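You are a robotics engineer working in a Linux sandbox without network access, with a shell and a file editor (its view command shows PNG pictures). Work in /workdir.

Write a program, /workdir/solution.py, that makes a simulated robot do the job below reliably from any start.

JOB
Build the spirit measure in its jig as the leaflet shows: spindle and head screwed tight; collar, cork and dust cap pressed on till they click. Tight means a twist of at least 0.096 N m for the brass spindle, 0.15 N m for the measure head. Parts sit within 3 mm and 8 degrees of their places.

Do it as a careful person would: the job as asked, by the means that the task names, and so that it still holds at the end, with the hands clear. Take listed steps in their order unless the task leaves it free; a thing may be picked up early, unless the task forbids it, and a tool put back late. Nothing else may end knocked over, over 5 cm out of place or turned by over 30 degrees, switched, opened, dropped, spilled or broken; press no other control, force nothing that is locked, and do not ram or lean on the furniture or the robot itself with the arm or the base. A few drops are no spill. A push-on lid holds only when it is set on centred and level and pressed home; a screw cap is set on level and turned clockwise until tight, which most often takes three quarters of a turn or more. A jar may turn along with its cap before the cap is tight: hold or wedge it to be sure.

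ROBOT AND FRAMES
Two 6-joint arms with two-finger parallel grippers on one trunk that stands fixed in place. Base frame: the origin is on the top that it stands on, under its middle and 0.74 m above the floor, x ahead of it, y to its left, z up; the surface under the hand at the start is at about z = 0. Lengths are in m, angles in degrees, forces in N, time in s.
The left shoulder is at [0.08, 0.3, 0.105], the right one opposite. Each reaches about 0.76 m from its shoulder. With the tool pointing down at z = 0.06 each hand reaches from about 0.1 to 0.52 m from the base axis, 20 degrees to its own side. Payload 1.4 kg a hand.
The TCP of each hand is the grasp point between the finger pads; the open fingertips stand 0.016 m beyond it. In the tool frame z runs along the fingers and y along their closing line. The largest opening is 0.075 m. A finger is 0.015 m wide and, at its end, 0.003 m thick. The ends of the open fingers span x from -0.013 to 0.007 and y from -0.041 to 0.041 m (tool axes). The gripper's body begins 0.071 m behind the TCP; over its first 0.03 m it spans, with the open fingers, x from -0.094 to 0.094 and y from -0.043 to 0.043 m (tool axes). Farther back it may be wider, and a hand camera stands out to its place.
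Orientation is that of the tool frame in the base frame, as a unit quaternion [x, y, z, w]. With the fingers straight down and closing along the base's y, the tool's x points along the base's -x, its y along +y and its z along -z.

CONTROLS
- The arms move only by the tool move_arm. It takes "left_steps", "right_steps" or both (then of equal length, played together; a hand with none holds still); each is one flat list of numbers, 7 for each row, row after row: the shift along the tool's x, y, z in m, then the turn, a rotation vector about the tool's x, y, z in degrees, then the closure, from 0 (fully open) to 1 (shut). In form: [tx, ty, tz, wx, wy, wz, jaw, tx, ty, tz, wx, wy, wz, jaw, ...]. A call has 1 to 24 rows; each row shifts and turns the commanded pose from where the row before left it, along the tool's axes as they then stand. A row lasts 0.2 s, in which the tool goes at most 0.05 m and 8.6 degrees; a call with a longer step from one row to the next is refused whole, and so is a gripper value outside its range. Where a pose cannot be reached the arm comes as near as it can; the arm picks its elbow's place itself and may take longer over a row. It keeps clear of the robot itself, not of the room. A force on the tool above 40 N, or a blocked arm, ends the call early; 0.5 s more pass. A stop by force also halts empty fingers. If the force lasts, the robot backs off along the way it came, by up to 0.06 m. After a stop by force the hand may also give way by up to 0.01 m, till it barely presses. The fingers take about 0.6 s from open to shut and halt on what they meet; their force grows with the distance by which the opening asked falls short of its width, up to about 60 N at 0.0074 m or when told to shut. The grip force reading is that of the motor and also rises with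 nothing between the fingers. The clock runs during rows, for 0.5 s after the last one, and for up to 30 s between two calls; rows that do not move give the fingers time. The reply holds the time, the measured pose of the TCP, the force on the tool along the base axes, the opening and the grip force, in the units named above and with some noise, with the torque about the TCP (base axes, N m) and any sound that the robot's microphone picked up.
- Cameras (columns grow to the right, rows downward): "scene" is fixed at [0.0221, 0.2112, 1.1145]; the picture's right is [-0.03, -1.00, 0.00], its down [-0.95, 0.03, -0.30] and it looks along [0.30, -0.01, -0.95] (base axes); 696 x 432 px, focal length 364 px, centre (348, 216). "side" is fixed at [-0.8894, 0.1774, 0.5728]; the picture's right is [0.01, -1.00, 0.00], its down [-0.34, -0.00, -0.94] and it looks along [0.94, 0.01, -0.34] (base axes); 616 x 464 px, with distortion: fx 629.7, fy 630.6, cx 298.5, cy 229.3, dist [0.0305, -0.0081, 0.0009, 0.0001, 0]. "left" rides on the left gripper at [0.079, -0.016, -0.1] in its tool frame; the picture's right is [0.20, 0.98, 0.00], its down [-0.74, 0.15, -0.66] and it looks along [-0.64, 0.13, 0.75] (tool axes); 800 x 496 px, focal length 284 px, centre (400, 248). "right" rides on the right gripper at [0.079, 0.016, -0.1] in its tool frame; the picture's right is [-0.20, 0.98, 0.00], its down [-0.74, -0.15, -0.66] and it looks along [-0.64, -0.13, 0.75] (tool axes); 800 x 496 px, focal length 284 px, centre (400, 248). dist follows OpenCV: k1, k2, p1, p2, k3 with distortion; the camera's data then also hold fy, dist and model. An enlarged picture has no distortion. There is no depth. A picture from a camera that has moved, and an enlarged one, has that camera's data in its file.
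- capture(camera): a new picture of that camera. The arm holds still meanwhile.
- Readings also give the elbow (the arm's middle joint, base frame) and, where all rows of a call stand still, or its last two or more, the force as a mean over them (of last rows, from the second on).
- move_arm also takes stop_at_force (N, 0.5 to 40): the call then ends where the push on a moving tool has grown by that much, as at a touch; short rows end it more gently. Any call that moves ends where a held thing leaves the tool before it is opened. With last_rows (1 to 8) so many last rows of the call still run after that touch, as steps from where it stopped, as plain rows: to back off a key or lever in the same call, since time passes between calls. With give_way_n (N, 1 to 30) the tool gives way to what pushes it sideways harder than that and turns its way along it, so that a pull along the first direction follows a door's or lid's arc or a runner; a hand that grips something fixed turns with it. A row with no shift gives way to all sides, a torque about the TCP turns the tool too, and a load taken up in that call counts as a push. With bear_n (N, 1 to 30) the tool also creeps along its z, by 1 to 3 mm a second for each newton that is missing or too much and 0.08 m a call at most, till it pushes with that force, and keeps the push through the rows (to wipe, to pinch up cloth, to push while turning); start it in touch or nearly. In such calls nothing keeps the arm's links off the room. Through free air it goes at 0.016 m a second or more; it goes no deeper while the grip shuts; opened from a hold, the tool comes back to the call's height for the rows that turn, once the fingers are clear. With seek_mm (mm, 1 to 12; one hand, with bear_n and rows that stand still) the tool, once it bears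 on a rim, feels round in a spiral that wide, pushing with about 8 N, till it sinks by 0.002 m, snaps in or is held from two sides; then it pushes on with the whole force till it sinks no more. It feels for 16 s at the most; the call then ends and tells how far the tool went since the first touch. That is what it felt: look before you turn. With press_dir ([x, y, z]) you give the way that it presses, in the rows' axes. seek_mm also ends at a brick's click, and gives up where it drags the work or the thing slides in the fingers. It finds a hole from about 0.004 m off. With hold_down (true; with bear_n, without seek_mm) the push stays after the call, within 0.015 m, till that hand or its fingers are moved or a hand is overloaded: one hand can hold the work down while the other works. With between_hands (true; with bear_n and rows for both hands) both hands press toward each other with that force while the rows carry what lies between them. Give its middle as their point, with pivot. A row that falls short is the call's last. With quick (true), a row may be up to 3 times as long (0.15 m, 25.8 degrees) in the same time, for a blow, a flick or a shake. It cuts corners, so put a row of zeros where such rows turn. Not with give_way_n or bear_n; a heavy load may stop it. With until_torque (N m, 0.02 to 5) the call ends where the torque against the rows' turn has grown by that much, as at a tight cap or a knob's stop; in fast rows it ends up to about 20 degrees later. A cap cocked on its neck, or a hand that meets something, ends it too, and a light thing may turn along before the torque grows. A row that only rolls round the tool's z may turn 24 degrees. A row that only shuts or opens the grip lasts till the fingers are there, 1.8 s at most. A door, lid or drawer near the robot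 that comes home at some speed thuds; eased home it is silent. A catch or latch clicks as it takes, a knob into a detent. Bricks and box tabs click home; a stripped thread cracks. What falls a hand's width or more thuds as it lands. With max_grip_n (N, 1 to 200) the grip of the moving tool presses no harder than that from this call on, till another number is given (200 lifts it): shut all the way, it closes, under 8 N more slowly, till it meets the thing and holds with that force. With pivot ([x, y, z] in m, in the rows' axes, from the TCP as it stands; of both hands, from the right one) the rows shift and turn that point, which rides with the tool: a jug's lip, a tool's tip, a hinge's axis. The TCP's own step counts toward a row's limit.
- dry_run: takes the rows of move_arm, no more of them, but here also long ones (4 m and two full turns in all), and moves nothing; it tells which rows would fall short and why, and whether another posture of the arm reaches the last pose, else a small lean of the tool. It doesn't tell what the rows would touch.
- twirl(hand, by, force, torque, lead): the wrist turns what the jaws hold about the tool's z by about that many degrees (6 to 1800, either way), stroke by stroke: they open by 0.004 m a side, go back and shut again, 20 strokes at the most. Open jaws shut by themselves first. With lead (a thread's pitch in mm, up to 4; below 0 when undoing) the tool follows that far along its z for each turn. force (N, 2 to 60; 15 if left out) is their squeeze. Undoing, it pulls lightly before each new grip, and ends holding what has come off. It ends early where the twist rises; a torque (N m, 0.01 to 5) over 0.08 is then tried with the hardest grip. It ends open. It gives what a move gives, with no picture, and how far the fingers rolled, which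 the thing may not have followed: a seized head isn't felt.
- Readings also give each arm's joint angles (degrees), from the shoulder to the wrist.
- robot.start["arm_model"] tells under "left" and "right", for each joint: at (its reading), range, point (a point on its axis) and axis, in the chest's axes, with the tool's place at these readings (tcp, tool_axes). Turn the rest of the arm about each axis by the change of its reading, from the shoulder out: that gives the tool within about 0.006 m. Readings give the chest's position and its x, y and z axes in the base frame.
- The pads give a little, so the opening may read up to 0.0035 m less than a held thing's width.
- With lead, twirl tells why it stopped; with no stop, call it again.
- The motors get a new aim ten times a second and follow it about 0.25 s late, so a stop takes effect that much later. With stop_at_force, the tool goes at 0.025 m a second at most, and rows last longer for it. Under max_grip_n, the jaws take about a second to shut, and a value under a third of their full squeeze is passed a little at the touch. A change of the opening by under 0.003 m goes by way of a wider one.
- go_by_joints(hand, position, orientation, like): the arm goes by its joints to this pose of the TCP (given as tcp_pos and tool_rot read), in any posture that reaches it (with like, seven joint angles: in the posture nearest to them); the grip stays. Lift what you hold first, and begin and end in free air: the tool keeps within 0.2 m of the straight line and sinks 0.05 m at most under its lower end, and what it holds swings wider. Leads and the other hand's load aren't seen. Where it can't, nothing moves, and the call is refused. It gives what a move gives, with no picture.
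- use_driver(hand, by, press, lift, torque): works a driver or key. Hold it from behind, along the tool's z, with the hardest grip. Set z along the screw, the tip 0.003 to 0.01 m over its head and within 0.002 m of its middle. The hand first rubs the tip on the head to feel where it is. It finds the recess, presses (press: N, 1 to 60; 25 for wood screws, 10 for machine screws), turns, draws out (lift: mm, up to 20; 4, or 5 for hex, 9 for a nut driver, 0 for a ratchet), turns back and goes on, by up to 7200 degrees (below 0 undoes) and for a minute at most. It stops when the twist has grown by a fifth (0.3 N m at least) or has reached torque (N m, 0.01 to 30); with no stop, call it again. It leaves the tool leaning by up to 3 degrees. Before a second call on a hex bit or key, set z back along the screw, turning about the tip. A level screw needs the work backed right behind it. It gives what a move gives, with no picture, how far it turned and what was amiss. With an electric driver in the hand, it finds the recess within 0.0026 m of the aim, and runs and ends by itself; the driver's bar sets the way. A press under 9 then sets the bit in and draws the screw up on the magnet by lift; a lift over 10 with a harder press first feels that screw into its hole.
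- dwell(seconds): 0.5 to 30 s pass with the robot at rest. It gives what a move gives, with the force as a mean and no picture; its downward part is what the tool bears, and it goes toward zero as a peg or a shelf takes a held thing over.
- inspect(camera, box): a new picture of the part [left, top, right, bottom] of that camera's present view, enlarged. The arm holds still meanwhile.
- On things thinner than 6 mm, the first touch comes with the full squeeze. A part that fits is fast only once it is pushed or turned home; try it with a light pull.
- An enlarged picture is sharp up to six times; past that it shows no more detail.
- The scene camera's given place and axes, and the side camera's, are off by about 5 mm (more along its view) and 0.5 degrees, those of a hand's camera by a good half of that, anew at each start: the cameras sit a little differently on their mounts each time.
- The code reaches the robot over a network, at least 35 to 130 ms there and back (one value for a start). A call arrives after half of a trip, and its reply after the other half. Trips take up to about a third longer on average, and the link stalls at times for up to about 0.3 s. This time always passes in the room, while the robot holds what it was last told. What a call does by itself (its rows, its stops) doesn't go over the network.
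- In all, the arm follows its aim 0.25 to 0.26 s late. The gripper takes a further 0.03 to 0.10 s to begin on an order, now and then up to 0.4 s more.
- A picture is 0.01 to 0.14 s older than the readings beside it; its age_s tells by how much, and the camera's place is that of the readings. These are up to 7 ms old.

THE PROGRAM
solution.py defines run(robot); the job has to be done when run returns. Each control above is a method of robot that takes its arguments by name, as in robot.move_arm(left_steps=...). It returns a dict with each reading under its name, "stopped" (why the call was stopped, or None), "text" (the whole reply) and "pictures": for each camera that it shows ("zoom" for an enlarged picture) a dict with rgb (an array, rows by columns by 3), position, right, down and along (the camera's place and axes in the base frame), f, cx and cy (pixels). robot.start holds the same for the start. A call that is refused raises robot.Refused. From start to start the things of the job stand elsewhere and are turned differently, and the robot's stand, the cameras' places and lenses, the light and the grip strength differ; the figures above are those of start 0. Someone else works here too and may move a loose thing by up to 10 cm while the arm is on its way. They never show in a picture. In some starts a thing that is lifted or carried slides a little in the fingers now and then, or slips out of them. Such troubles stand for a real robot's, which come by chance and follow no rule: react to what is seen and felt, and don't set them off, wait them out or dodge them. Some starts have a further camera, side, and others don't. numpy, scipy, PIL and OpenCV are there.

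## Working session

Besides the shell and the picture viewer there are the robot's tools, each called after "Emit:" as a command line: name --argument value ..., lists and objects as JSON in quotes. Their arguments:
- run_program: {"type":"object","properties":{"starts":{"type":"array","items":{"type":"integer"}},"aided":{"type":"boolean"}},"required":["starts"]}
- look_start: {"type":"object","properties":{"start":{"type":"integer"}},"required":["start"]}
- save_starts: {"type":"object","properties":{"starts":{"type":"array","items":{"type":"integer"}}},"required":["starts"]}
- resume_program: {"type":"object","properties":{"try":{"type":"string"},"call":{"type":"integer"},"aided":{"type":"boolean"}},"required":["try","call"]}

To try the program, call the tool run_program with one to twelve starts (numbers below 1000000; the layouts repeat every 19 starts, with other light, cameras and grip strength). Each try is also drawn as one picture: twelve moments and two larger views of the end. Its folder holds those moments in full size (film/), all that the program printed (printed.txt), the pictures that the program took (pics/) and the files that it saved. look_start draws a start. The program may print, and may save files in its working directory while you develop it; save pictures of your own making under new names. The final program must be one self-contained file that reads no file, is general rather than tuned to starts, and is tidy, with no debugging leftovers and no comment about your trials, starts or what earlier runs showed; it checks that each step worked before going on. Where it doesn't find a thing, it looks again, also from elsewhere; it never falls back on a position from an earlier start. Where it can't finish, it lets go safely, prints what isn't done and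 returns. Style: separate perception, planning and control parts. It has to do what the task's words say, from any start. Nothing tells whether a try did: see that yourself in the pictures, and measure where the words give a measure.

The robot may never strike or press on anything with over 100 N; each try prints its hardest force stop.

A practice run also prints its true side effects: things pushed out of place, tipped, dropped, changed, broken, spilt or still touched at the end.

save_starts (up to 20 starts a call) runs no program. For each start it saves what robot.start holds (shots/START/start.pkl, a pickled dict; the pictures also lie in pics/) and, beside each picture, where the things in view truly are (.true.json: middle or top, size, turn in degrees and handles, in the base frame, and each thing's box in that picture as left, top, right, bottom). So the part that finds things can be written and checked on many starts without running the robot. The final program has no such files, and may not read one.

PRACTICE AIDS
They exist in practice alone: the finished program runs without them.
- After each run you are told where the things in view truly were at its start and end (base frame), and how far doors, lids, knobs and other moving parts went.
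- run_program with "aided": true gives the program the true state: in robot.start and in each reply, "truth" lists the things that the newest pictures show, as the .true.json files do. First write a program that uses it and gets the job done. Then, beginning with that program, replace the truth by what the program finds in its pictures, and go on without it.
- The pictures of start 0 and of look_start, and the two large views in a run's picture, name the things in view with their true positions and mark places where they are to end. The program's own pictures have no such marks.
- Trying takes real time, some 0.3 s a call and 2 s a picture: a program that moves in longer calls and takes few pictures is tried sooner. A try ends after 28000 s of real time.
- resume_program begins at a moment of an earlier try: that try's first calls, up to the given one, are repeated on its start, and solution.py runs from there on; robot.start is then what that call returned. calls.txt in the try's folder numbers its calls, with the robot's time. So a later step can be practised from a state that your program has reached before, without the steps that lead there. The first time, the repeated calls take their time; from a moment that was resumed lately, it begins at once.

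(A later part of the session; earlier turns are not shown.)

```bash
cd /workdir && cat sol/d_edges.py sol/e_find.py sol/f_jig.py sol/g_calib.py
```

```text
# ======================================================================================
# Perception
# ======================================================================================

def camera_pose(picture):
    u, _, v = np.linalg.svd(np.stack([picture['right'], picture['down'], picture['along']], 1))
    return frame(u @ v, picture['position'])


class View:
    """A picture together with the best known pose of its camera."""

    def __init__(self, picture, pose=None):
        self.rgb = np.asarray(picture['rgb'], np.float32)
        self.focal = picture['f']
        self.centre = np.array([picture['cx'], picture['cy']], float)
        self.size = np.array(self.rgb.shape[1::-1])
        self.pose = camera_pose(picture) if pose is None else pose
        self._tensors, self._gate = {}, 1.0

    def showing(self, image):
        """The same view with another picture in it."""
        return View(dict(rgb=image, f=self.focal, cx=self.centre[0], cy=self.centre[1]), self.pose)

    def gated(self, mask):
        """The same view with only those edges that lie in the mask."""
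        view = self.showing(self.rgb)
        view._gate = mask.astype(np.float32)[..., None]
        return view

    @property
    def eye(self):
        return self.pose[:3, 3]

    def depths(self, points):
        return (points - self.eye) @ self.pose[:3, 2]

    def pixels(self, points):
        local = (points - self.eye) @ self.pose[:3, :3]
        return local[..., :2] / np.maximum(local[..., 2:], 1e-6) * self.focal + self.centre

    def rays(self, pixels):
        flat = (pixels - self.centre) / self.focal
        return np.concatenate([flat, np.ones_like(flat[..., :1])], -1) @ self.pose[:3, :3].T

    def on_level(self, pixels, height):
        """Where the rays through the pixels meet the level plane at that height."""
        rays = self.rays(pixels)
        return self.eye + rays * (height - self.eye[2]) / np.minimum(rays[..., 2:], -1e-3)

    def shows(self, pixels, margin=2):
        return ((pixels > margin) & (pixels < self.size - margin)).all(-1)

    def edge_strength(self, pixels, normals, blur):
        """The colour step across lines with the given normals; pixels is (line, sample, 2)."""
        blur = round(max(blur, 0.8), 1)
        if blur not in self._tensors:
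            soft = cv2.GaussianBlur(self.rgb, (0, 0), blur)
            gx, gy = (cv2.Sobel(soft, cv2.CV_32F, *d) * blur * 0.3 for d in ((1, 0), (0, 1)))
            self._tensors[blur] = np.dstack([(gx * gx - gy * gy).sum(2), (2 * gx * gy).sum(2)]) * self._gate
        tensor = sample(self._tensors[blur], pixels)
        nx, ny = normals[:, :1], normals[:, 1:]
        return np.sqrt(np.maximum(tensor[..., 0] * (nx * nx - ny * ny) + tensor[..., 1] * 2 * nx * ny, 0))


def sample(image, pixels):
    """The image's values at an array of (row, column, 2) pixel positions; zero outside it."""
    at = np.clip(pixels - 0.5, -9, 9999).astype(np.float32)
    return cv2.remap(image, at[..., 0], at[..., 1], cv2.INTER_LINEAR)


def unhidden(points, eye, bodies):
    """Which points can be seen from the eye past the bodies, given as (shape, pose) pairs."""
    steps = np.cumsum(np.linspace(0.3 * MM, 1.6 * MM, 120))
    marched = points[:, None] + unit(eye - points)[:, None] * steps[:, None]
    seen = np.ones(len(points), bool)
    for shape, pose in bodies:
        seen[seen] = ~shape.contains(apply(inverse(pose), marched[seen])).any(1)
    return seen


class Outline:
    """The visible contours of a body in a view, and how they move with the body's pose."""

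    def __init__(self, view, shape, pose, others):
        points, tangents, outward = shape.outline(apply(inverse(pose), view.eye))
        world = apply(pose, points)
        keep = view.shows(view.pixels(world)) & (view.depths(world) > 0.02)
        keep[keep] = unhidden(world[keep], view.eye, [(shape, pose), *others])
        self.view, self.share = view, keep.mean()
        self.points, self.tangents, self.outward = points[keep], tangents[keep], outward[keep]

    def at(self, pose):
        """Pixels, outward normals and the pixels' change along these with a twist of the body."""
        view = self.view
        world = apply(pose, self.points)
        pixels = view.pixels(world)
        along = unit(view.pixels(apply(pose, self.points + 0.1 * MM * self.tangents)) - pixels)
        normals = along[:, ::-1] * [-1, 1]
        outward = view.pixels(apply(pose, self.points + 0.1 * MM * self.outward)) - pixels
        normals *= np.where((outward * normals).sum(1) < 0, -1, 1)[:, None]
        slope = np.c_[normals * view.focal, -(normals * (pixels - view.centre)).sum(1)]
        slope = slope / view.depths(world)[:, None] @ view.pose[:3, :3].T @ pose[:3, :3]
        return pixels, normals, np.hstack([slope, np.cross(self.points, slope)])


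class Fit:
    """A body's pose, its covariance as a twist, and the share of the outline that lies on edges."""

    def __init__(self, pose, covariance, support, points):
        self.pose, self.covariance, self.support, self.points = pose, covariance, support, points

    @property
    def position(self):
        return self.pose[:3, 3]


def clarity(strength):
    """Edge strength brought to 0..1, so that strong edges do not outvote faint ones."""
    return strength ** 2 / (strength ** 2 + 14.0 ** 2)


def best_shift(view, pixels, normals, reach, step):
    """The shift in the picture, within reach, that lays the outline on the most edges."""
    line = np.arange(-int(reach / step), int(reach / step) + 1) * step
    shifts = np.stack(np.meshgrid(line, line), -1).reshape(-1, 2)
    strength = view.edge_strength(pixels[:, None] + shifts, normals, 0.7 * step)
    score = np.sqrt(clarity(strength) * np.minimum(strength / 60, 1)).mean(0)
    return shifts[np.argmax(score * (1 - 0.15 * (shifts ** 2).sum(1) / reach ** 2))]


def nearest_edges(view, pixels, normals, reach):
    """For each outline point the offset along its normal to the likeliest edge, and its weight."""
    offsets = np.arange(-np.ceil(reach) - 1, np.ceil(reach) + 1.1, 0.5)
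    strength = view.edge_strength(pixels[:, None] + normals[:, None] * offsets[:, None], normals,
                                  1.0 if reach < 6 else 1.5)
    before, at, after = strength[:, :-4], strength[:, 2:-2], strength[:, 4:]
    peak = (at >= strength[:, 1:-3]) & (at > strength[:, 3:-1]) & (at > 4)
    k = np.argmax(peak * np.sqrt(at) * np.exp(-(offsets[2:-2] / reach) ** 2), 1)
    i = np.arange(len(k))
    before, at, after = before[i, k], at[i, k], after[i, k]
    finer = np.clip(0.5 * (before - after) / np.minimum(before - 2 * at + after, -1e-6), -0.5, 0.5)
    return offsets[2:-2][k] + finer, peak[i, k] * clarity(at)


def fit_outline(view, shape, guess, spread, others=(), search=0.0, reach=1.6 * MM, start=None):
    """Moves a body from its guessed pose till its outline lies on the picture's edges.

    spread holds the guess's six standard deviations along and about the body's axes, or their
    covariance. search is how far across the line of sight the whole body is sought from the pose
    where the fit starts, and reach how far each point then looks for its edge.
    """
    spread = spread if np.ndim(spread) == 2 else np.diag(np.square(spread))
    prior = np.linalg.inv(block_diag(spread, shape.roughness ** 2))
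    pose, swelling = guess if start is None else start, 0.0
    scale = view.focal / max(view.depths(pose[:3, 3]), 0.02)
    information, support, outline = prior, 0.0, None
    reaches = ([search] if search else []) + list(np.geomspace(reach, 0.3 * MM, 5 + int(reach / MM / 2)))
    for stage, reach in enumerate(reaches):
        if stage < 2 or reach > 0.8 * MM:
            outline = Outline(view, shape, pose, others)
        if len(outline.points) < 12:
            return Fit(guess, spread, 0.0, 0)
        pixels, normals, slopes = outline.at(pose)
        pixels, slopes = pixels + normals * swelling * scale, np.c_[slopes, np.full(len(pixels), scale)]
        if search and stage == 0:
            shift = best_shift(view, pixels, normals, reach * scale, max(1.0, reach * scale / 22, 0.4 * MM * scale))
            offsets, weights, reach = normals @ shift, np.ones(len(pixels)), 6 * MM * scale
        else:
            reach = max(reach * scale, 2.0)
            offsets, weights = nearest_edges(view, pixels, normals, reach)
        off_guess, step = np.r_[untwist(inverse(guess) @ pose), swelling], np.zeros(7)
        noise = max(0.3, reach / 5, shape.roughness * scale) ** 2 * max(1.0, len(pixels) / 25)
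        if search and stage == 0:
            noise = 1.0
        for tolerance in (reach, reach / 2, reach / 3):
            robust = weights / (1 + ((offsets - slopes @ step) / tolerance) ** 2) ** 2 / noise
            information = slopes.T @ (slopes * robust[:, None]) + prior
            step = np.linalg.solve(information, slopes.T @ (robust * offsets) - prior @ off_guess)
        pose, swelling = pose @ twist(step[:6]), swelling + step[6]
        near = max(1.0, max(0.25 * MM, 1.3 * shape.roughness) * scale)
        support = np.mean(weights * (abs(offsets - slopes @ step) < near))
    return Fit(pose, np.linalg.inv(information)[:6, :6], support, len(outline.points))

# Colours as log(red / green), log(blue / green) and log brightness, all less the table's: for each
# material one or more rows of three means and three standard deviations.
TABLE_COLOUR = np.array([0.075, -0.15, 5.05])
COLOURS = {
    'table': [(0, 0, 0, .02, .025, .2), (0, 0, -.5, .03, .04, .3)],
    'paper': [(-.02, .09, .2, .02, .025, .18)],
    'blue': [(-.45, .56, -.9, .2, .14, .45)],
    'wood': [(.3, -.25, -.55, .08, .1, .3)],
    'black': [(-.05, .15, -1.7, .06, .07, .45)],
    'steel': [(-.03, .12, -.3, .035, .06, .45)],
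    'chrome': [(-.04, .14, -.3, .035, .06, .5)],
    'glass': [(-.12, .1, -.3, .04, .05, .25)],
    'brass': [(.22, -.9, -.6, .1, .35, .45)],
    'yellow': [(.16, -1.1, -.3, .07, .4, .35)],
    'copper': [(.6, -.55, -.6, .2, .3, .45)],
    'cork': [(.25, -.2, -.5, .12, .15, .35)],
    'red': [(1.1, .1, -.8, .3, .15, .3)],
    'green': [(-.8, -.35, -.9, .25, .15, .3)],
}


class Colours:
    """For each pixel of a view, how much it looks like each material rather than like the table."""

    def __init__(self, view, blind=None):
        self.view = view
        self.seen = np.ones(view.rgb.shape[:2], np.float32) if blind is None else 1 - blind.astype(np.float32)
        light = np.log(cv2.GaussianBlur(view.rgb, (0, 0), 0.7) + 6)
        features = np.dstack([light[..., 0] - light[..., 1], light[..., 2] - light[..., 1], light.mean(2)])
        self.features = features - self._table_colour(features).astype(np.float32)
        self._table = self._density('table')
        self._maps = {'table': self._table / (self._table + 6)}

    def _table_colour(self, features):
        samples = features[::4, ::4][self.seen[::4, ::4] > 0]
        colour = TABLE_COLOUR
        for width in (.06, .05, .04, .03, .02, .02):
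            weights = np.exp(-0.5 * (((samples - colour) / [width, width, .3]) ** 2).sum(1))
            colour = (weights @ samples + colour) / (weights.sum() + 1)
        return colour

    def _density(self, material):
        total = 0
        for row in np.array(COLOURS[material], np.float32):
            distance = (((self.features - row[:3]) / row[3:]) ** 2).sum(2)
            total = total + (1 + distance / 12) ** -7.5 / (15.7 * row[3:].prod() * len(COLOURS[material]))
        return total

    def likeness(self, material):
        if material not in self._maps:
            density = self._density(material)
            self._maps[material] = density / (density + 0.5 * self._table + 0.1 + 0.003 * density.max())
        return self._maps[material]


def level_grid(half_x, half_y, height, step):
    x, y = np.meshgrid(np.linspace(-half_x, half_x, int(2 * half_x / step) + 1),
                       np.linspace(-half_y, half_y, int(2 * half_y / step) + 1))
    return np.stack([x.ravel(), y.ravel(), np.full(x.size, height)], 1)


def level_border(half_x, half_y, height, step):
    grid = level_grid(half_x, half_y, height, step)
    return grid[(abs(grid[:, 0]) > half_x - 1e-6) | (abs(grid[:, 1]) > half_y - 1e-6)]


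def leaflet_face(across, up):
    """Points of the leaflet's leaning board; across in metres, up as a share of its height."""
    across, up = (a.ravel() for a in np.meshgrid(across, up))
    return np.stack([across, -0.09 + 0.16 * up, 0.26 * up], 1)


# A pattern lists (points, material, weight, level): a point adds weight * (likeness - level).
JIG_PATTERN = [(level_grid(.061, .036, .004, .017), 'blue', 1.0, .5),
               (level_border(.072, .047, .004, .014), 'blue', -0.7, .0),
               (level_border(.08, .055, 0, .02), 'table', 0.7, .6)]
LEAFLET_PATTERN = [(leaflet_face(np.linspace(-.2, .2, 11), np.linspace(.33, .95, 6)), 'paper', 1.0, .3),
                   (leaflet_face(np.linspace(-.2, .06, 8), [.04, .18]), 'paper', 1.0, .3),
                   (leaflet_face([.09, .103, .167, .18], [.06, .13, .2]), 'blue', 2.0, .2),
                   (leaflet_face([-.225, .225], np.linspace(.05, .95, 8)), 'paper', -0.5, .0),
                   (level_grid(.2, 0, 0, .04) + [0, -.107, 0], 'table', 1.5, .6)]
REST_PATTERN = [(level_grid(.072, 0, .01, .006) + [0, side * .011, 0], 'wood', 1.0, .2) for side in (-1, 1)] + \
               [(level_grid(0, .027, .004, .006) + [side * .068, 0, 0], 'wood', 1.0, .2) for side in (-1, 1)]


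def pattern_scores(sights, pattern, places):
    """How well the pattern matches at each (x, y, yaw), as a share of a perfect match in one view."""
    cos, sin = np.cos(places[:, 2:]), np.sin(places[:, 2:])
    scores, perfect = np.zeros(len(places)), 0.0
    for points, material, weight, level in pattern:
        x, y, z = points.T
        perfect += len(points) * max(weight, 0) * (1 - level)
        for colours in sights:
            gain = (colours.likeness(material) - level) * colours.seen * weight
            for k in range(0, len(places), 8000):
                part = slice(k, k + 8000)
                world = np.stack(np.broadcast_arrays(places[part, :1] + cos[part] * x - sin[part] * y,
                                                     places[part, 1:2] + sin[part] * x + cos[part] * y, z), -1)
                scores[part] += sample(gain, colours.view.pixels(world)).sum(1)
    return scores / perfect


def find_pattern(sights, pattern, spots, yaws, step):
    """The best level pose of a pattern near any of the spots, and its score."""
    if not len(spots):
        return None, 0.0
    places = np.c_[np.repeat(spots[:, :2], len(yaws), 0), np.tile(yaws, len(spots))]
    best = places[np.argmax(pattern_scores(sights, pattern, places))]
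    around = np.stack(np.meshgrid(*[np.arange(-2, 3)] * 3), -1).reshape(-1, 3) * [step, step, yaws[1] - yaws[0]]
    for size in (0.5, 0.25, 0.25, 0.12, 0.06):
        places = best + around * size
        scores = pattern_scores(sights, pattern, places)
        best = places[np.argmax(scores)]
    return upright([best[0], best[1], 0], best[2]), scores.max()


def work_area(step, around=None, reach=None):
    """A grid over the part of the table where things may stand, or over a disc of it."""
    if around is None:
        return level_grid(0.46, 0.78, 0, step) + [0.4, 0, 0]
    grid = level_grid(reach, reach, 0, step)
    return grid[np.linalg.norm(grid, axis=1) <= reach] + [around[0], around[1], 0]


def spots_showing(sights, materials, spots, height, radius):
    """Those spots that have one of the materials within the radius in some view."""
    keep = np.zeros(len(spots), bool)
    for colours in sights:
        view = colours.view
        like = np.max([colours.likeness(m) for m in materials], 0) * colours.seen
        distance = cv2.distanceTransform((like < 0.6).astype(np.uint8), cv2.DIST_L2, 3)
        points = spots + UP * height
        pixels = view.pixels(points)
        inside = view.shows(pixels) & (view.depths(points) > 0.03)
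        column, row = pixels[inside].astype(int).T
        keep[inside] |= distance[row, column] <= radius * view.focal / view.depths(points[inside])
    return spots[keep]


def find_jig(sights, around=None, reach=None):
    spots = spots_showing(sights, ['blue'], work_area(8 * MM, around, reach), 10 * MM, 8 * MM)
    pose, score = find_pattern(sights, JIG_PATTERN, spots, np.arange(0, 180, 10) * DEG, 8 * MM)
    return pose if score > 0.45 else None


def find_leaflet(sights, jig):
    """The leaflet, which stands beyond the jig and faces it."""
    away = jig[:3, 1] * np.sign(jig[:3, 1] @ jig[:3, 3])
    spots = work_area(15 * MM, jig[:3, 3] + 0.33 * away, 0.22)
    yaws = np.arctan2(-away[0], away[1]) + np.arange(-25, 26, 5) * DEG
    pose, score = find_pattern(sights, LEAFLET_PATTERN, spots, yaws, 15 * MM)
    return pose if score > 0.12 else None


def find_rest(sights, around=None, reach=None):
    spots = spots_showing(sights, ['wood'], work_area(6 * MM, around, reach), 10 * MM, 14 * MM)
    pose, score = find_pattern(sights, REST_PATTERN, spots, np.arange(0, 180, 6) * DEG, 6 * MM)
    return pose if score > 0.25 else None


def fit_jig(view, guess, others, doubt):
    """The jig's pose in a hand camera's view, from a guess that may be off by doubt."""
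    red, _, blue = np.moveaxis(cv2.GaussianBlur(view.rgb, (0, 0), 1.0), 2, 0)
    blueness = np.clip(((blue - red) / (blue + red + 8) + 0.05) / 0.3, 0, 1)
    plate = np.vstack([level_border(*Jig.HALF, z, 0.04) for z in (0, Jig.THICKNESS)])
    coarse, scale = 4, view.focal / view.depths(guess[:3, 3])
    pad = int(doubt * scale / coarse) + 1
    small = cv2.resize(blueness, None, fx=1 / coarse, fy=1 / coarse, interpolation=cv2.INTER_AREA)
    stencil = np.zeros_like(small)
    cv2.fillConvexPoly(stencil, cv2.convexHull((view.pixels(apply(guess, plate)) / coarse).astype(np.int32)), 1)
    match = cv2.matchTemplate(np.pad(small - 0.4, pad), stencil, cv2.TM_CCORR)
    shift = (np.array(cv2.minMaxLoc(match)[3]) - pad) * coarse / scale
    spread = np.repeat([doubt / 2, doubt / 0.6], 3)
    fit = fit_outline(view.showing(np.dstack([blueness * 120] * 3)), Jig(near_edges=True), guess, spread, others,
                      reach=doubt / 4, start=shifted(guess, view.pose[:3, :2] @ shift))
    beside_blue = view.gated(cv2.dilate(blueness, np.ones((5, 5))) > 0.6)
    return fit_outline(beside_blue, Jig(), guess, spread, others, reach=2.0 * MM, start=fit.pose)



def spread_in(axes, body, deviations):
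    """The covariance, as a twist of the body, of deviations along and about other axes."""
    turn = np.kron(np.eye(2), body[:3, :3].T @ axes[:3, :3])
    return turn @ np.diag(np.square(deviations)) @ turn.T


def best_fit(view, shape, guess, spread, others, search):
    """The better of a fit that starts at the guess and one that seeks the body around it."""
    near = fit_outline(view, shape, guess, spread, others)
    if near.support > 0.7:
        return near
    sought = fit_outline(view, shape, guess, spread, others, search=search)
    return sought if sought.support > near.support + 0.05 else near


def standing_spread(name, doubt):
    """How far off a part that stands on the table or on the rest may be."""
    return np.diag(np.square([doubt, doubt, 1.5 * MM, 0.6 * DEG, 0.6 * DEG, 6 * DEG if SHAPES[name].bar is not None else 0.1 * DEG]))


def fit_held(view, name, tool, held, others, doubt):
    """The pose of a part between the fingers, which centre it and leave it free in their plane."""
    guess = tool @ held
    spread = spread_in(tool, guess, [doubt, 0.3 * MM, doubt, 0.5 * DEG, doubt / 0.04, 0.7 * DEG])
    if SHAPES[name].bar is not None:
        spread[5, 5] += (3 * DEG) ** 2
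    return best_fit(view, SHAPES[name], guess, spread, others, 4 * doubt)


def centred(held, name):
    """A held part's pose once the fingers have drawn its axis into their middle plane."""
    axis = unit(held[:3, 2] * [1, 0, 1])
    turn = twist(np.r_[np.zeros(3), np.cross(held[:3, 2], axis)])
    return frame(turn[:3, :3] @ held[:3, :3], held[:3, 3] * [1, 0, 1])

class Calibration:
    """Where the hands truly are, learned from the pictures that their cameras take of the jig.

    A true joint angle is the motor's plus an offset, a bend under the arm's weight and a play that
    depends on the way the joint last turned. A small twist of the tool takes up the rest.
    """
    EXPECTED = np.r_[np.zeros(6), np.array([0, .05, .06, .4, .4, 0, -.15, 0, 0, -.1, -.15, -.15]) * DEG, np.zeros(6)]
    SPREAD = np.r_[np.array([3, 3, 3, 3, 3, 5, .01, .04, .06, .35, .3, .01, .12, .03, .03, .1, .12, .12]) * DEG,
                   np.full(3, 0.8 * MM), np.full(3, 0.25 * DEG)]
    JOINT_NOISE = np.array([.08, .04, .04, .12, .12, .15]) * DEG

    def __init__(self):
        self.values = {hand: self.EXPECTED.copy() for hand in SIDES}
        self.jig = self._first_jig = None
        self._sightings = []

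    def set_rough_jig(self, pose):
        self.jig = self._first_jig = pose

    def count(self, hand):
        return sum(sighting[0] == hand for sighting in self._sightings)

    def play(self, hand):
        return self.values[hand][12:18]

    def _correction(self, hand, joints, sense):
        values = self.values[hand]
        return values[:6] + values[6:12] * Chain(hand, joints).gravity_torques() + values[12:18] * sense

    def chain(self, hand, joints, sense):
        chain = Chain(hand, joints + self._correction(hand, joints, sense))
        chain.tool = chain.tool @ twist(self.values[hand][18:])
        return chain

    def motor_joints(self, hand, pose, slack=0.0):
        """The motor angles for a true tool pose, or None if the arm cannot take it."""
        true = joints_for(hand, pose @ inverse(twist(self.values[hand][18:])))
        if true is None:
            return None
        joints = true - self._correction(hand, true - self.values[hand][:6], 0.0)
        return joints if np.all((joints > LOWEST - slack) & (joints < HIGHEST + slack)) else None

    def learn(self, hand, joints, sense, fit):
        """Takes in a fit of the jig that was made with the arm at these motor angles."""
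        seen = inverse(self.chain(hand, joints, sense).tool) @ fit.pose
        self._sightings.append((hand, joints, sense, seen, fit.covariance))
        DATA.append(('sighting', hand, joints, sense, seen, fit.covariance, self._first_jig))
        for _ in range(3):
            self._improve()

    def _improve(self):
        hands, size = list(SIDES), len(self.EXPECTED)
        jig_off = np.r_[(self.jig - self._first_jig)[:2, 3], wrap(yaw_of(self.jig) - yaw_of(self._first_jig))]
        weights = np.r_[self.SPREAD, self.SPREAD, 8 * MM, 8 * MM, 1.5 * DEG] ** -2
        information = np.diag(weights)
        pull = -weights * np.concatenate([self.values[hand] - self.EXPECTED for hand in hands] + [jig_off])
        turn = np.kron(np.eye(2), self.jig[:3, :3])
        for hand, joints, sense, seen, covariance in self._sightings:
            chain = self.chain(hand, joints, sense)
            placed = chain.tool @ seen
            miss = turn @ untwist(inverse(self.jig) @ placed)
            by_joint, axes = chain.jacobian(placed[:3, 3]), chain.tool[:3, :3]
            by_tool = np.block([[axes, np.cross(axes.T, placed[:3, 3] - chain.tool[:3, 3]).T], [0 * axes, axes]])
            slopes, first = np.zeros((6, len(weights))), hands.index(hand) * size
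            slopes[:, first:first + size] = np.hstack([by_joint, by_joint * chain.gravity_torques(),
                                                       by_joint * sense, by_tool])
            slopes[[0, 1, 5], [-3, -2, -1]] = -1
            weight = np.linalg.inv(2 * turn @ covariance @ turn.T + by_joint * self.JOINT_NOISE ** 2 @ by_joint.T
                                   + np.diag(np.repeat([0.15 * MM, 0.05 * DEG], 3) ** 2))
            information += slopes.T @ weight @ slopes
            pull -= slopes.T @ weight @ miss
        step = np.linalg.solve(information, pull)
        for k, hand in enumerate(hands):
            self.values[hand] = self.values[hand] + step[k * size:(k + 1) * size]
        self.jig = upright(self.jig[:3, 3] + [step[-3], step[-2], 0], yaw_of(self.jig) + step[-1])
```

```bash
cd /workdir && cat sol/h_plan.py sol/i_carry.py
```

```text
# ======================================================================================
# Planning
# ======================================================================================

def hand_spheres(hand, opening):
    """Spheres (x, y, z, radius) in the tool frame that cover the fingers, the gripper and its camera."""
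    spheres = []
    for back in np.array([0, 8, 16, 24, 33, 42, 51, 60, 68, 80]) * MM:
        width, thickness = (np.interp(back, Fingers.BACK, v) for v in (Fingers.WIDTH, Fingers.THICKNESS))
        radius = min(thickness / 2, 8 * MM)
        for x in np.linspace(radius, width - radius, int(width / max(7 * MM, 1.5 * radius)) + 2):
            for y in {radius, thickness - radius}:
                spheres += [(Fingers.EDGE - x, side * (opening / 2 + y), FINGERTIP - radius - back, radius)
                            for side in (-1, 1)]
    spheres += [(x, y, -.088, .018) for x in np.linspace(-.09, .005, 5) for y in (-.035, 0, .035)]
    spheres += [(-.044, 0, z, .045) for z in (-.12, -.15)] + [(-.044, 0, z, .058) for z in (-.18, -.23)]
    spheres += [(x, -.016 * SIDES[hand], -.103, r) for x, r in ((.08, .02), (.05, .012), (.02, .012))]
    return np.array(spheres)


def load_spheres(shape, pose):
    """Spheres that cover a held part, whose pose is given in the tool frame."""
    around = np.array([rot_z(a)[:, 0] for a in np.arange(8) * np.pi / 4])
    points = [around * (shape.radius - 3 * MM) + UP * 3 * MM, [UP * (shape.height - 3 * MM)]]
    if shape.bar is not None:
        points.append([[x, 0, 3 * MM] for x in np.linspace(-1, 1, 9) * shape.extent])
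    points = apply(pose, np.vstack(points))
    return np.c_[points, np.full(len(points), 3 * MM)]


def link_spheres(chain):
    """Spheres that cover the upper arm and the forearm."""
    t = np.linspace(0, 1, 7)[:, None]
    points = np.vstack([chain.points[k] + (chain.points[k + 1] - chain.points[k]) * t for k in (1, 2)])
    return np.c_[points, np.repeat([.045, .06], 7)]


def moved_spheres(pose, spheres):
    return np.c_[apply(pose, spheres[:, :3]), spheres[:, 3]]


def outside(*excess):
    """The distance from a box-like body, given how far a point is beyond each pair of its faces."""
    excess = np.array(excess)
    return np.linalg.norm(np.maximum(excess, 0), axis=0) + np.minimum(excess.max(0), 0)


def box_distance(points, pose, half_x, half_y, top):
    x, y, z = apply(inverse(pose), points).T
    return outside(abs(x) - half_x, abs(y) - half_y, z - top)


def part_distance(points, shape, pose):
    x, y, z = apply(inverse(pose), points).T
    foot = shape.corners[shape.corners[:, 0] > 0.85 * shape.radius, 1].max()
    stem = shape.corners[shape.corners[:, 1] >= min(foot + 1 * MM, shape.height), 0].max()
    radial = np.hypot(x, y)
    distance = np.minimum(outside(radial - shape.radius, z - foot, -z), outside(radial - stem, z - shape.height, -z))
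    if shape.bar is not None:
        distance = np.minimum(distance, box_distance(points, pose, shape.bar[0], shape.bar[1], shape.bar[3]))
    return distance


class Room:
    """What stands where, and how far a set of spheres keeps from it."""
    FAR = 0.04

    def __init__(self, calibration):
        self.calibration = calibration
        self.leaflet = self.rest = None
        self.loose = {}
        self.built = {}
        self.arms = {}

    @property
    def jig(self):
        return self.calibration.jig

    def bodies(self, ignore=()):
        """The (shape, pose) of every part that is loose or in the jig."""
        poses = {**self.loose, **{name: self.jig @ pose for name, pose in self.built.items()}}
        return [(SHAPES[name], pose) for name, pose in poses.items() if name not in ignore]

    def distances(self, spheres, ignore=()):
        """For each sphere its distance from the nearest thing that stands on the table."""
        points = spheres[:, :3]
        found = [np.full(len(points), 1.0), np.hypot(points[:, 0], points[:, 1]) - 0.055]
        found += [box_distance(points, upright(arm_base(hand) * [1, 1, 0]), .04, .105, .01) for hand in SIDES]
        if self.leaflet is not None:
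            x, y, z = apply(inverse(self.leaflet), points).T
            found += [outside(abs(x) - 0.225, (-0.1 - y) * 0.852 + z * 0.524, z - 0.27), 0.13 - y]
        if self.jig is not None and 'jig' not in ignore:
            found += [box_distance(points, self.jig, *Jig.HALF, Jig.BOLT[2]),
                      box_distance(points, self.jig, *Jig.BLOCK[:2], Jig.TOP)]
        if self.rest is not None and 'rest' not in ignore:
            found.append(box_distance(points, self.rest, .077, .032, REST_HEIGHT))
        low, high = points.min(0) - 0.17, points.max(0) + 0.17
        found += [part_distance(points, shape, pose) for shape, pose in self.bodies(ignore)
                  if np.all((pose[:3, 3] > low) & (pose[:3, 3] < high + 0.05))]
        return np.min(found, 0) - spheres[:, 3]

    def clearance(self, hand, pose, spheres, ignore=(), slack=0.0):
        """How far the arm keeps from everything with its tool at the pose; -1 if out of reach."""
        joints = self.calibration.motor_joints(hand, pose, slack)
        if joints is None:
            return -1.0
        links, tool = link_spheres(Chain(hand, joints)), moved_spheres(pose, spheres)
        bulk = tool[tool[:, 3] > 7 * MM]
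        found = [self.distances(np.vstack([tool, links[8:]]), ignore).min(), self.FAR,
                 2 * (bulk[:, 2] - bulk[:, 3]).min(),
                 gap(bulk, np.vstack([links[:5], np.r_[arm_base(hand) * [1, 1, .4], .05]]))]
        found += [gap(np.vstack([bulk, links]), other) - 0.02 for name, other in self.arms.items() if name != hand]
        return min(found)


def gap(some, others):
    """The least distance between two sets of spheres."""
    return (np.linalg.norm(some[:, None, :3] - others[:, :3], axis=2) - some[:, 3:] - others[:, 3]).min()


def stance_of(hand, pose):
    """A tool pose as distance and bearing from the arm's base, height, turn off that bearing, and tilt."""
    x, y, _ = pose[:3, 3] - arm_base(hand)
    heading, tilt = heading_and_tilt(pose)
    bearing = np.arctan2(y, x)
    return np.array([np.hypot(x, y), bearing, pose[2, 3], wrap(heading - bearing), tilt])


def pose_of(hand, stance):
    distance, bearing, height, turn, tilt = stance
    position = arm_base(hand) * [1, 1, 0] + rot_z(bearing)[:, 0] * distance + UP * height
    return tool_pose(position, bearing + turn, tilt)


def stance_path(hand, stances, step=32 * MM, turn=6 * DEG):
    """Poses through the stances in steps that fit into one row each."""
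    poses = []
    for a, b in zip(stances, stances[1:]):
        distance, bearing, height, twisting, tilt = b - a
        length = np.linalg.norm([distance, bearing * max(a[0], b[0]), height])
        count = int(np.ceil(max(length / step, np.hypot(bearing + twisting, tilt) / turn) - 0.02))
        poses += [pose_of(hand, a + (b - a) * k / count) for k in range(1, count + 1)]
    return poses


def straight_path(start, goal, step):
    move = untwist(inverse(start) @ goal)
    count = max(1, int(np.ceil(max(np.linalg.norm(move[:3]) / step, np.linalg.norm(move[3:]) / (5 * DEG)))))
    return [start @ twist(move * k / count) for k in range(1, count + 1)]


def raised(room, hand, stance, height, distance):
    """The nearest stance within reach that is at least that high and at most that far out."""
    for nearer in (0, .03, .06, .1):
        for straighten in (1, .5, 0):
            for more_tilt in np.arange(0, 56, 5) * DEG:
                other = np.array([min(stance[0], distance) - nearer, stance[1], max(stance[2], height),
                                  stance[3] * straighten, stance[4] + more_tilt])
                joints = room.calibration.motor_joints(hand, pose_of(hand, other))
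                if joints is not None and joints[3] < 81 * DEG and joints[2] > 28 * DEG:
                    return other
    return stance


def plan_route(room, hand, start, goal, spheres):
    """Poses that lead through free air from the start to the goal, as low and direct as is safe."""
    a, b = stance_of(hand, start), stance_of(hand, goal)
    at_start, at_goal = (room.clearance(hand, pose_of(hand, s), spheres, slack=np.pi) for s in (a, b))
    best, best_margin = None, -12 * MM
    for height, distance in ((0, 9), (.1, 9), (.125, 9), (.15, 9), (.1, .3), (.18, 9), (.15, .3), (.21, 9),
                             (.15, .22), (.24, 9), (.21, .3), (.24, .22), (.3, .3)):
        via = [raised(room, hand, s, h, d) for s, h, d in
               ((a, height, 9), (a, height, distance), (b, height, distance), (b, height, 9))] if height else []
        poses, margin = stance_path(hand, [a, *via, b]) or [goal], 1.0
        for pose, following in zip(poses, poses[1:] + [goal]):
            for probe in (pose, pose @ twist(untwist(inverse(pose) @ following) / 2)):
                wanted = min(20 * MM, *(least - 2 * MM + 0.3 * np.linalg.norm((probe - end)[:3, 3])
                                        for least, end in ((at_start, start), (at_goal, goal))))
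                margin = min(margin, room.clearance(hand, probe, spheres, slack=3.5 * DEG) - max(wanted, -0.03))
            if margin <= best_margin:
                break
        if margin >= 0:
            return poses
        if margin > best_margin:
            best, best_margin = poses, margin
    if best is None:
        raise Failure(f'the {hand} hand has no free way')
    return best


def parking_pose(room, hand):
    """A folded pose, turned away from the other arm as far as the room allows."""
    spheres = hand_spheres(hand, FULL_OPENING)
    poses = [pose_of(hand, [.2, SIDES[hand] * bearing * DEG, .13, 0, 0]) for bearing in (75, 55, 95, 35, 15, -5)]
    return max(poses, key=lambda pose: room.clearance(hand, pose, spheres))


def viewing_poses(room, hand, target, ranges):
    """Free poses whose tool points at the target from one of the ranges."""
    spheres, bearing = hand_spheres(hand, FULL_OPENING), stance_of(hand, frame(None, target))[1]
    poses = [tool_pose(target, bearing + turn * DEG, tilt * DEG) @ frame(None, -UP * distance)
             for turn in (0, -25, 25, -50, 50, -75, 75) for tilt in (0, 15, 30, 45, 58) for distance in ranges]
    return [pose for pose in poses if pose[2, 3] > 0.11 and room.clearance(hand, pose, spheres) > 0.035]


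def calibration_poses(room, hand, count):
    """Views of the jig from postures that differ as much as they can."""
    poses = viewing_poses(room, hand, room.jig[:3, 3], (.12, .15, .19, .24, .3))
    if not poses:
        return []
    joints = np.array([room.calibration.motor_joints(hand, pose) for pose in poses]) * [1.5, 1, 1, 1, 1, .6]
    distances = np.array([np.linalg.norm((pose - room.jig)[:3, 3]) for pose in poses])
    chosen = [int(np.argmin(abs(joints[:, 4]) + abs(joints[:, 5]) + 8 * abs(distances - 0.17)))]
    while len(chosen) < min(count, len(poses)):
        novelty = np.linalg.norm(joints[:, None] - joints[chosen], axis=2).min(1)
        chosen.append(int(np.argmax(novelty / (0.1 + distances))))
    return [poses[k] for k in chosen[:1] + sorted(chosen[1:], key=lambda k: joints[k, 5])]



def stack_top(room):
    return max([Jig.TOP] + [pose[2, 3] + SHAPES[name].height for name, pose in room.built.items()])


def grasp_pose(name, part, heading, tilt):
    """The tool's pose on a standing part. The more it tilts, the nearer to their corner the pads take it."""
    corner = part[:3, 3] + UP * STEPS[name].grip * MM
    corner -= rot_z(heading)[:, 0] * Fingers.EDGE * max(0.0, 1 - tilt / (45 * DEG))
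    return tool_pose(corner, heading, tilt) @ frame(None, (-Fingers.EDGE, 0, -FINGERTIP))


def wide_opening(name):
    """The opening with which the fingers pass a part."""
    return min(STEPS[name].width * MM + 18 * MM, FULL_OPENING)


@dataclass
class Grasp:
    """A way to take a part from the table or to put it there; retreat leads from it into free air."""
    hand: str
    heading: float
    tilt: float
    pose: np.ndarray
    retreat: np.ndarray
    cost: float

    @property
    def hover(self):
        return shifted(self.pose, self.retreat)


def posture_cost(room, hand, pose):
    """Grows as the wrist turns and as the joints near their ends."""
    joints = room.calibration.motor_joints(hand, pose, np.pi)
    near_end = np.maximum(0, 1 - np.minimum(joints - LOWEST, HIGHEST - joints) / (10 * DEG))
    return 0.5 * (joints[4] ** 2 + joints[5] ** 2) + (near_end ** 2).sum()


def plan_grasp(room, hand, name, part, heading, tilt):
    """The grasp with that heading and tilt, or None if there is no room for it."""
    pose, spheres = grasp_pose(name, part, heading, tilt), hand_spheres(hand, wide_opening(name))
    ignore = (name, 'rest') if part[2, 3] > REST_HEIGHT / 2 else (name,)
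    clearance = room.clearance(hand, pose, spheres, ignore)
    if clearance < 3 * MM:
        return None
    rise = max(SHAPES[name].height - STEPS[name].grip * MM + 22 * MM, 50 * MM)
    for slant in dict.fromkeys((0.0, tilt / 2, tilt)):
        retreat = (UP - rot_z(heading)[:, 0] * np.tan(slant)) * rise
        retreat *= min(1, 0.09 / np.linalg.norm(retreat))
        least = min(room.clearance(hand, shifted(pose, retreat * share), spheres, ignore) for share in (.25, .5, 1))
        if least >= 3 * MM:
            tight = max(0, 1 - min(least, clearance) / (20 * MM))
            cost = posture_cost(room, hand, pose) + 3 * tight ** 2 + slant
            return Grasp(hand, heading, tilt, pose, retreat, cost)
    return None


def grasps(room, hand, name, part, tilt):
    """All grasps of a standing part with that tilt, best first."""
    bearing = stance_of(hand, part)[1]
    found = (plan_grasp(room, hand, name, part, bearing + turn * DEG, tilt) for turn in range(-90, 91, 15))
    return sorted((grasp for grasp in found if grasp), key=lambda grasp: grasp.cost)


@dataclass
class Fitting:
    """The yaw at which a held part goes down the jig's axis, and how far it can be turned from there."""
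    yaw: float
    stroke: float
    cost: float


def plan_fitting(room, hand, name, held):
    """The best way to bring a part that is held so into the jig, or None."""
    step, spheres = STEPS[name], hand_spheres(hand, wide_opening(name))

    def cost_at(yaw):
        poses = [upright(room.jig[:3, 3] + UP * height, yaw) @ inverse(held)
                 for height in (stack_top(room) + 8 * MM, step.seat * MM)]
        clearance = min(room.clearance(hand, pose, spheres, ('jig', name, *room.built)) for pose in poses)
        if clearance < 8 * MM:
            return np.inf
        return posture_cost(room, hand, poses[0]) + 3 * max(0, 1 - clearance / (25 * MM)) ** 2

    ahead = stance_of(hand, room.jig)[1] - heading_and_tilt(inverse(held))[0]
    if step.action == 'screw':
        yaws = ahead + np.arange(-75, 76, 15) * DEG
        costs = [cost_at(yaw) for yaw in yaws]
        options = [Fitting(yaws[j], yaws[j] - yaws[i], max(costs[i:j + 1]) / 4 + 3 / (yaws[j] - yaws[i]) - 1.3)
                   for i in range(len(yaws)) for j in range(i + 4, len(yaws))]
    elif SHAPES[name].bar is not None:
        options = [Fitting(yaw, 0.0, cost_at(yaw)) for yaw in yaw_of(room.jig) + np.array([0, np.pi])]
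    else:
        options = [Fitting(yaw, 0.0, cost_at(yaw)) for yaw in ahead + np.arange(-60, 61, 20) * DEG]
    return min((option for option in options if option.cost < np.inf), key=lambda option: option.cost, default=None)


def plan_direct(room, name, part, hands):
    """The best grasp from which the part can go straight into the jig, or None."""
    options = []
    for hand in hands:
        for rank, tilt in enumerate(np.array(STEPS[name].tilts) * DEG):
            for grasp in grasps(room, hand, name, part, tilt)[:None if SHAPES[name].bar is not None else 1]:
                fitting = plan_fitting(room, hand, name, inverse(grasp.pose) @ part)
                if fitting is not None:
                    far = stance_of(hand, room.jig)[0]
                    options.append((grasp.cost + fitting.cost + 0.4 * rank + 3 * far, grasp))
    return min(options, key=lambda option: option[0], default=(0, None))[1]


def free_spots(room, name, margin):
    """Places on the table, near the jig and clear of everything, where a part may be put down."""
    spots = work_area(0.03, room.jig[:3, 3], 0.3)
    spots = spots[spots[:, 0] > 0.1]
    spheres = np.c_[spots + UP * 5 * MM, np.full(len(spots), SHAPES[name].extent)]
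    return spots[(room.distances(spheres, (name,)) > margin) & room.on_table(spots)]


def plan_relay(room, name, hands):
    """A grasp of a loose part and one for putting it down where it can be taken into the jig."""
    part = room.loose[name]
    takes = []
    for hand in hands:
        for tilt in np.array([10, 0, 20, 30, 40, 50, 58, 65]) * DEG:
            takes += [(grasp.cost + 2 * tilt ** 2, grasp) for grasp in grasps(room, hand, name, part, tilt)[:1]]
    builder = min(hands, key=lambda hand: stance_of(hand, room.jig)[0])
    for _, take in sorted(takes, key=lambda option: option[0]):
        for margin in (45 * MM, 25 * MM):
            spots = free_spots(room, name, margin)
            reaches = np.array([np.linalg.norm((spots - arm_base(hand))[:, :2], axis=1) for hand in (take.hand, builder)])
            order = np.argsort(abs(reaches[0] - 0.3 - 0.25 * take.tilt) + 2 * abs(reaches[1] - 0.3)
                               + 0.3 * np.linalg.norm(spots - part[:3, 3], axis=1))
            for spot in spots[order[:25]]:
                for put in grasps(room, take.hand, name, upright(spot), take.tilt)[:1]:
                    placed = upright(spot, yaw_of(part) + put.heading - take.heading)
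                    if plan_direct(room, name, placed, hands):
                        return take, put
    raise Failure(f'no hand can bring the {name} to the jig')
```

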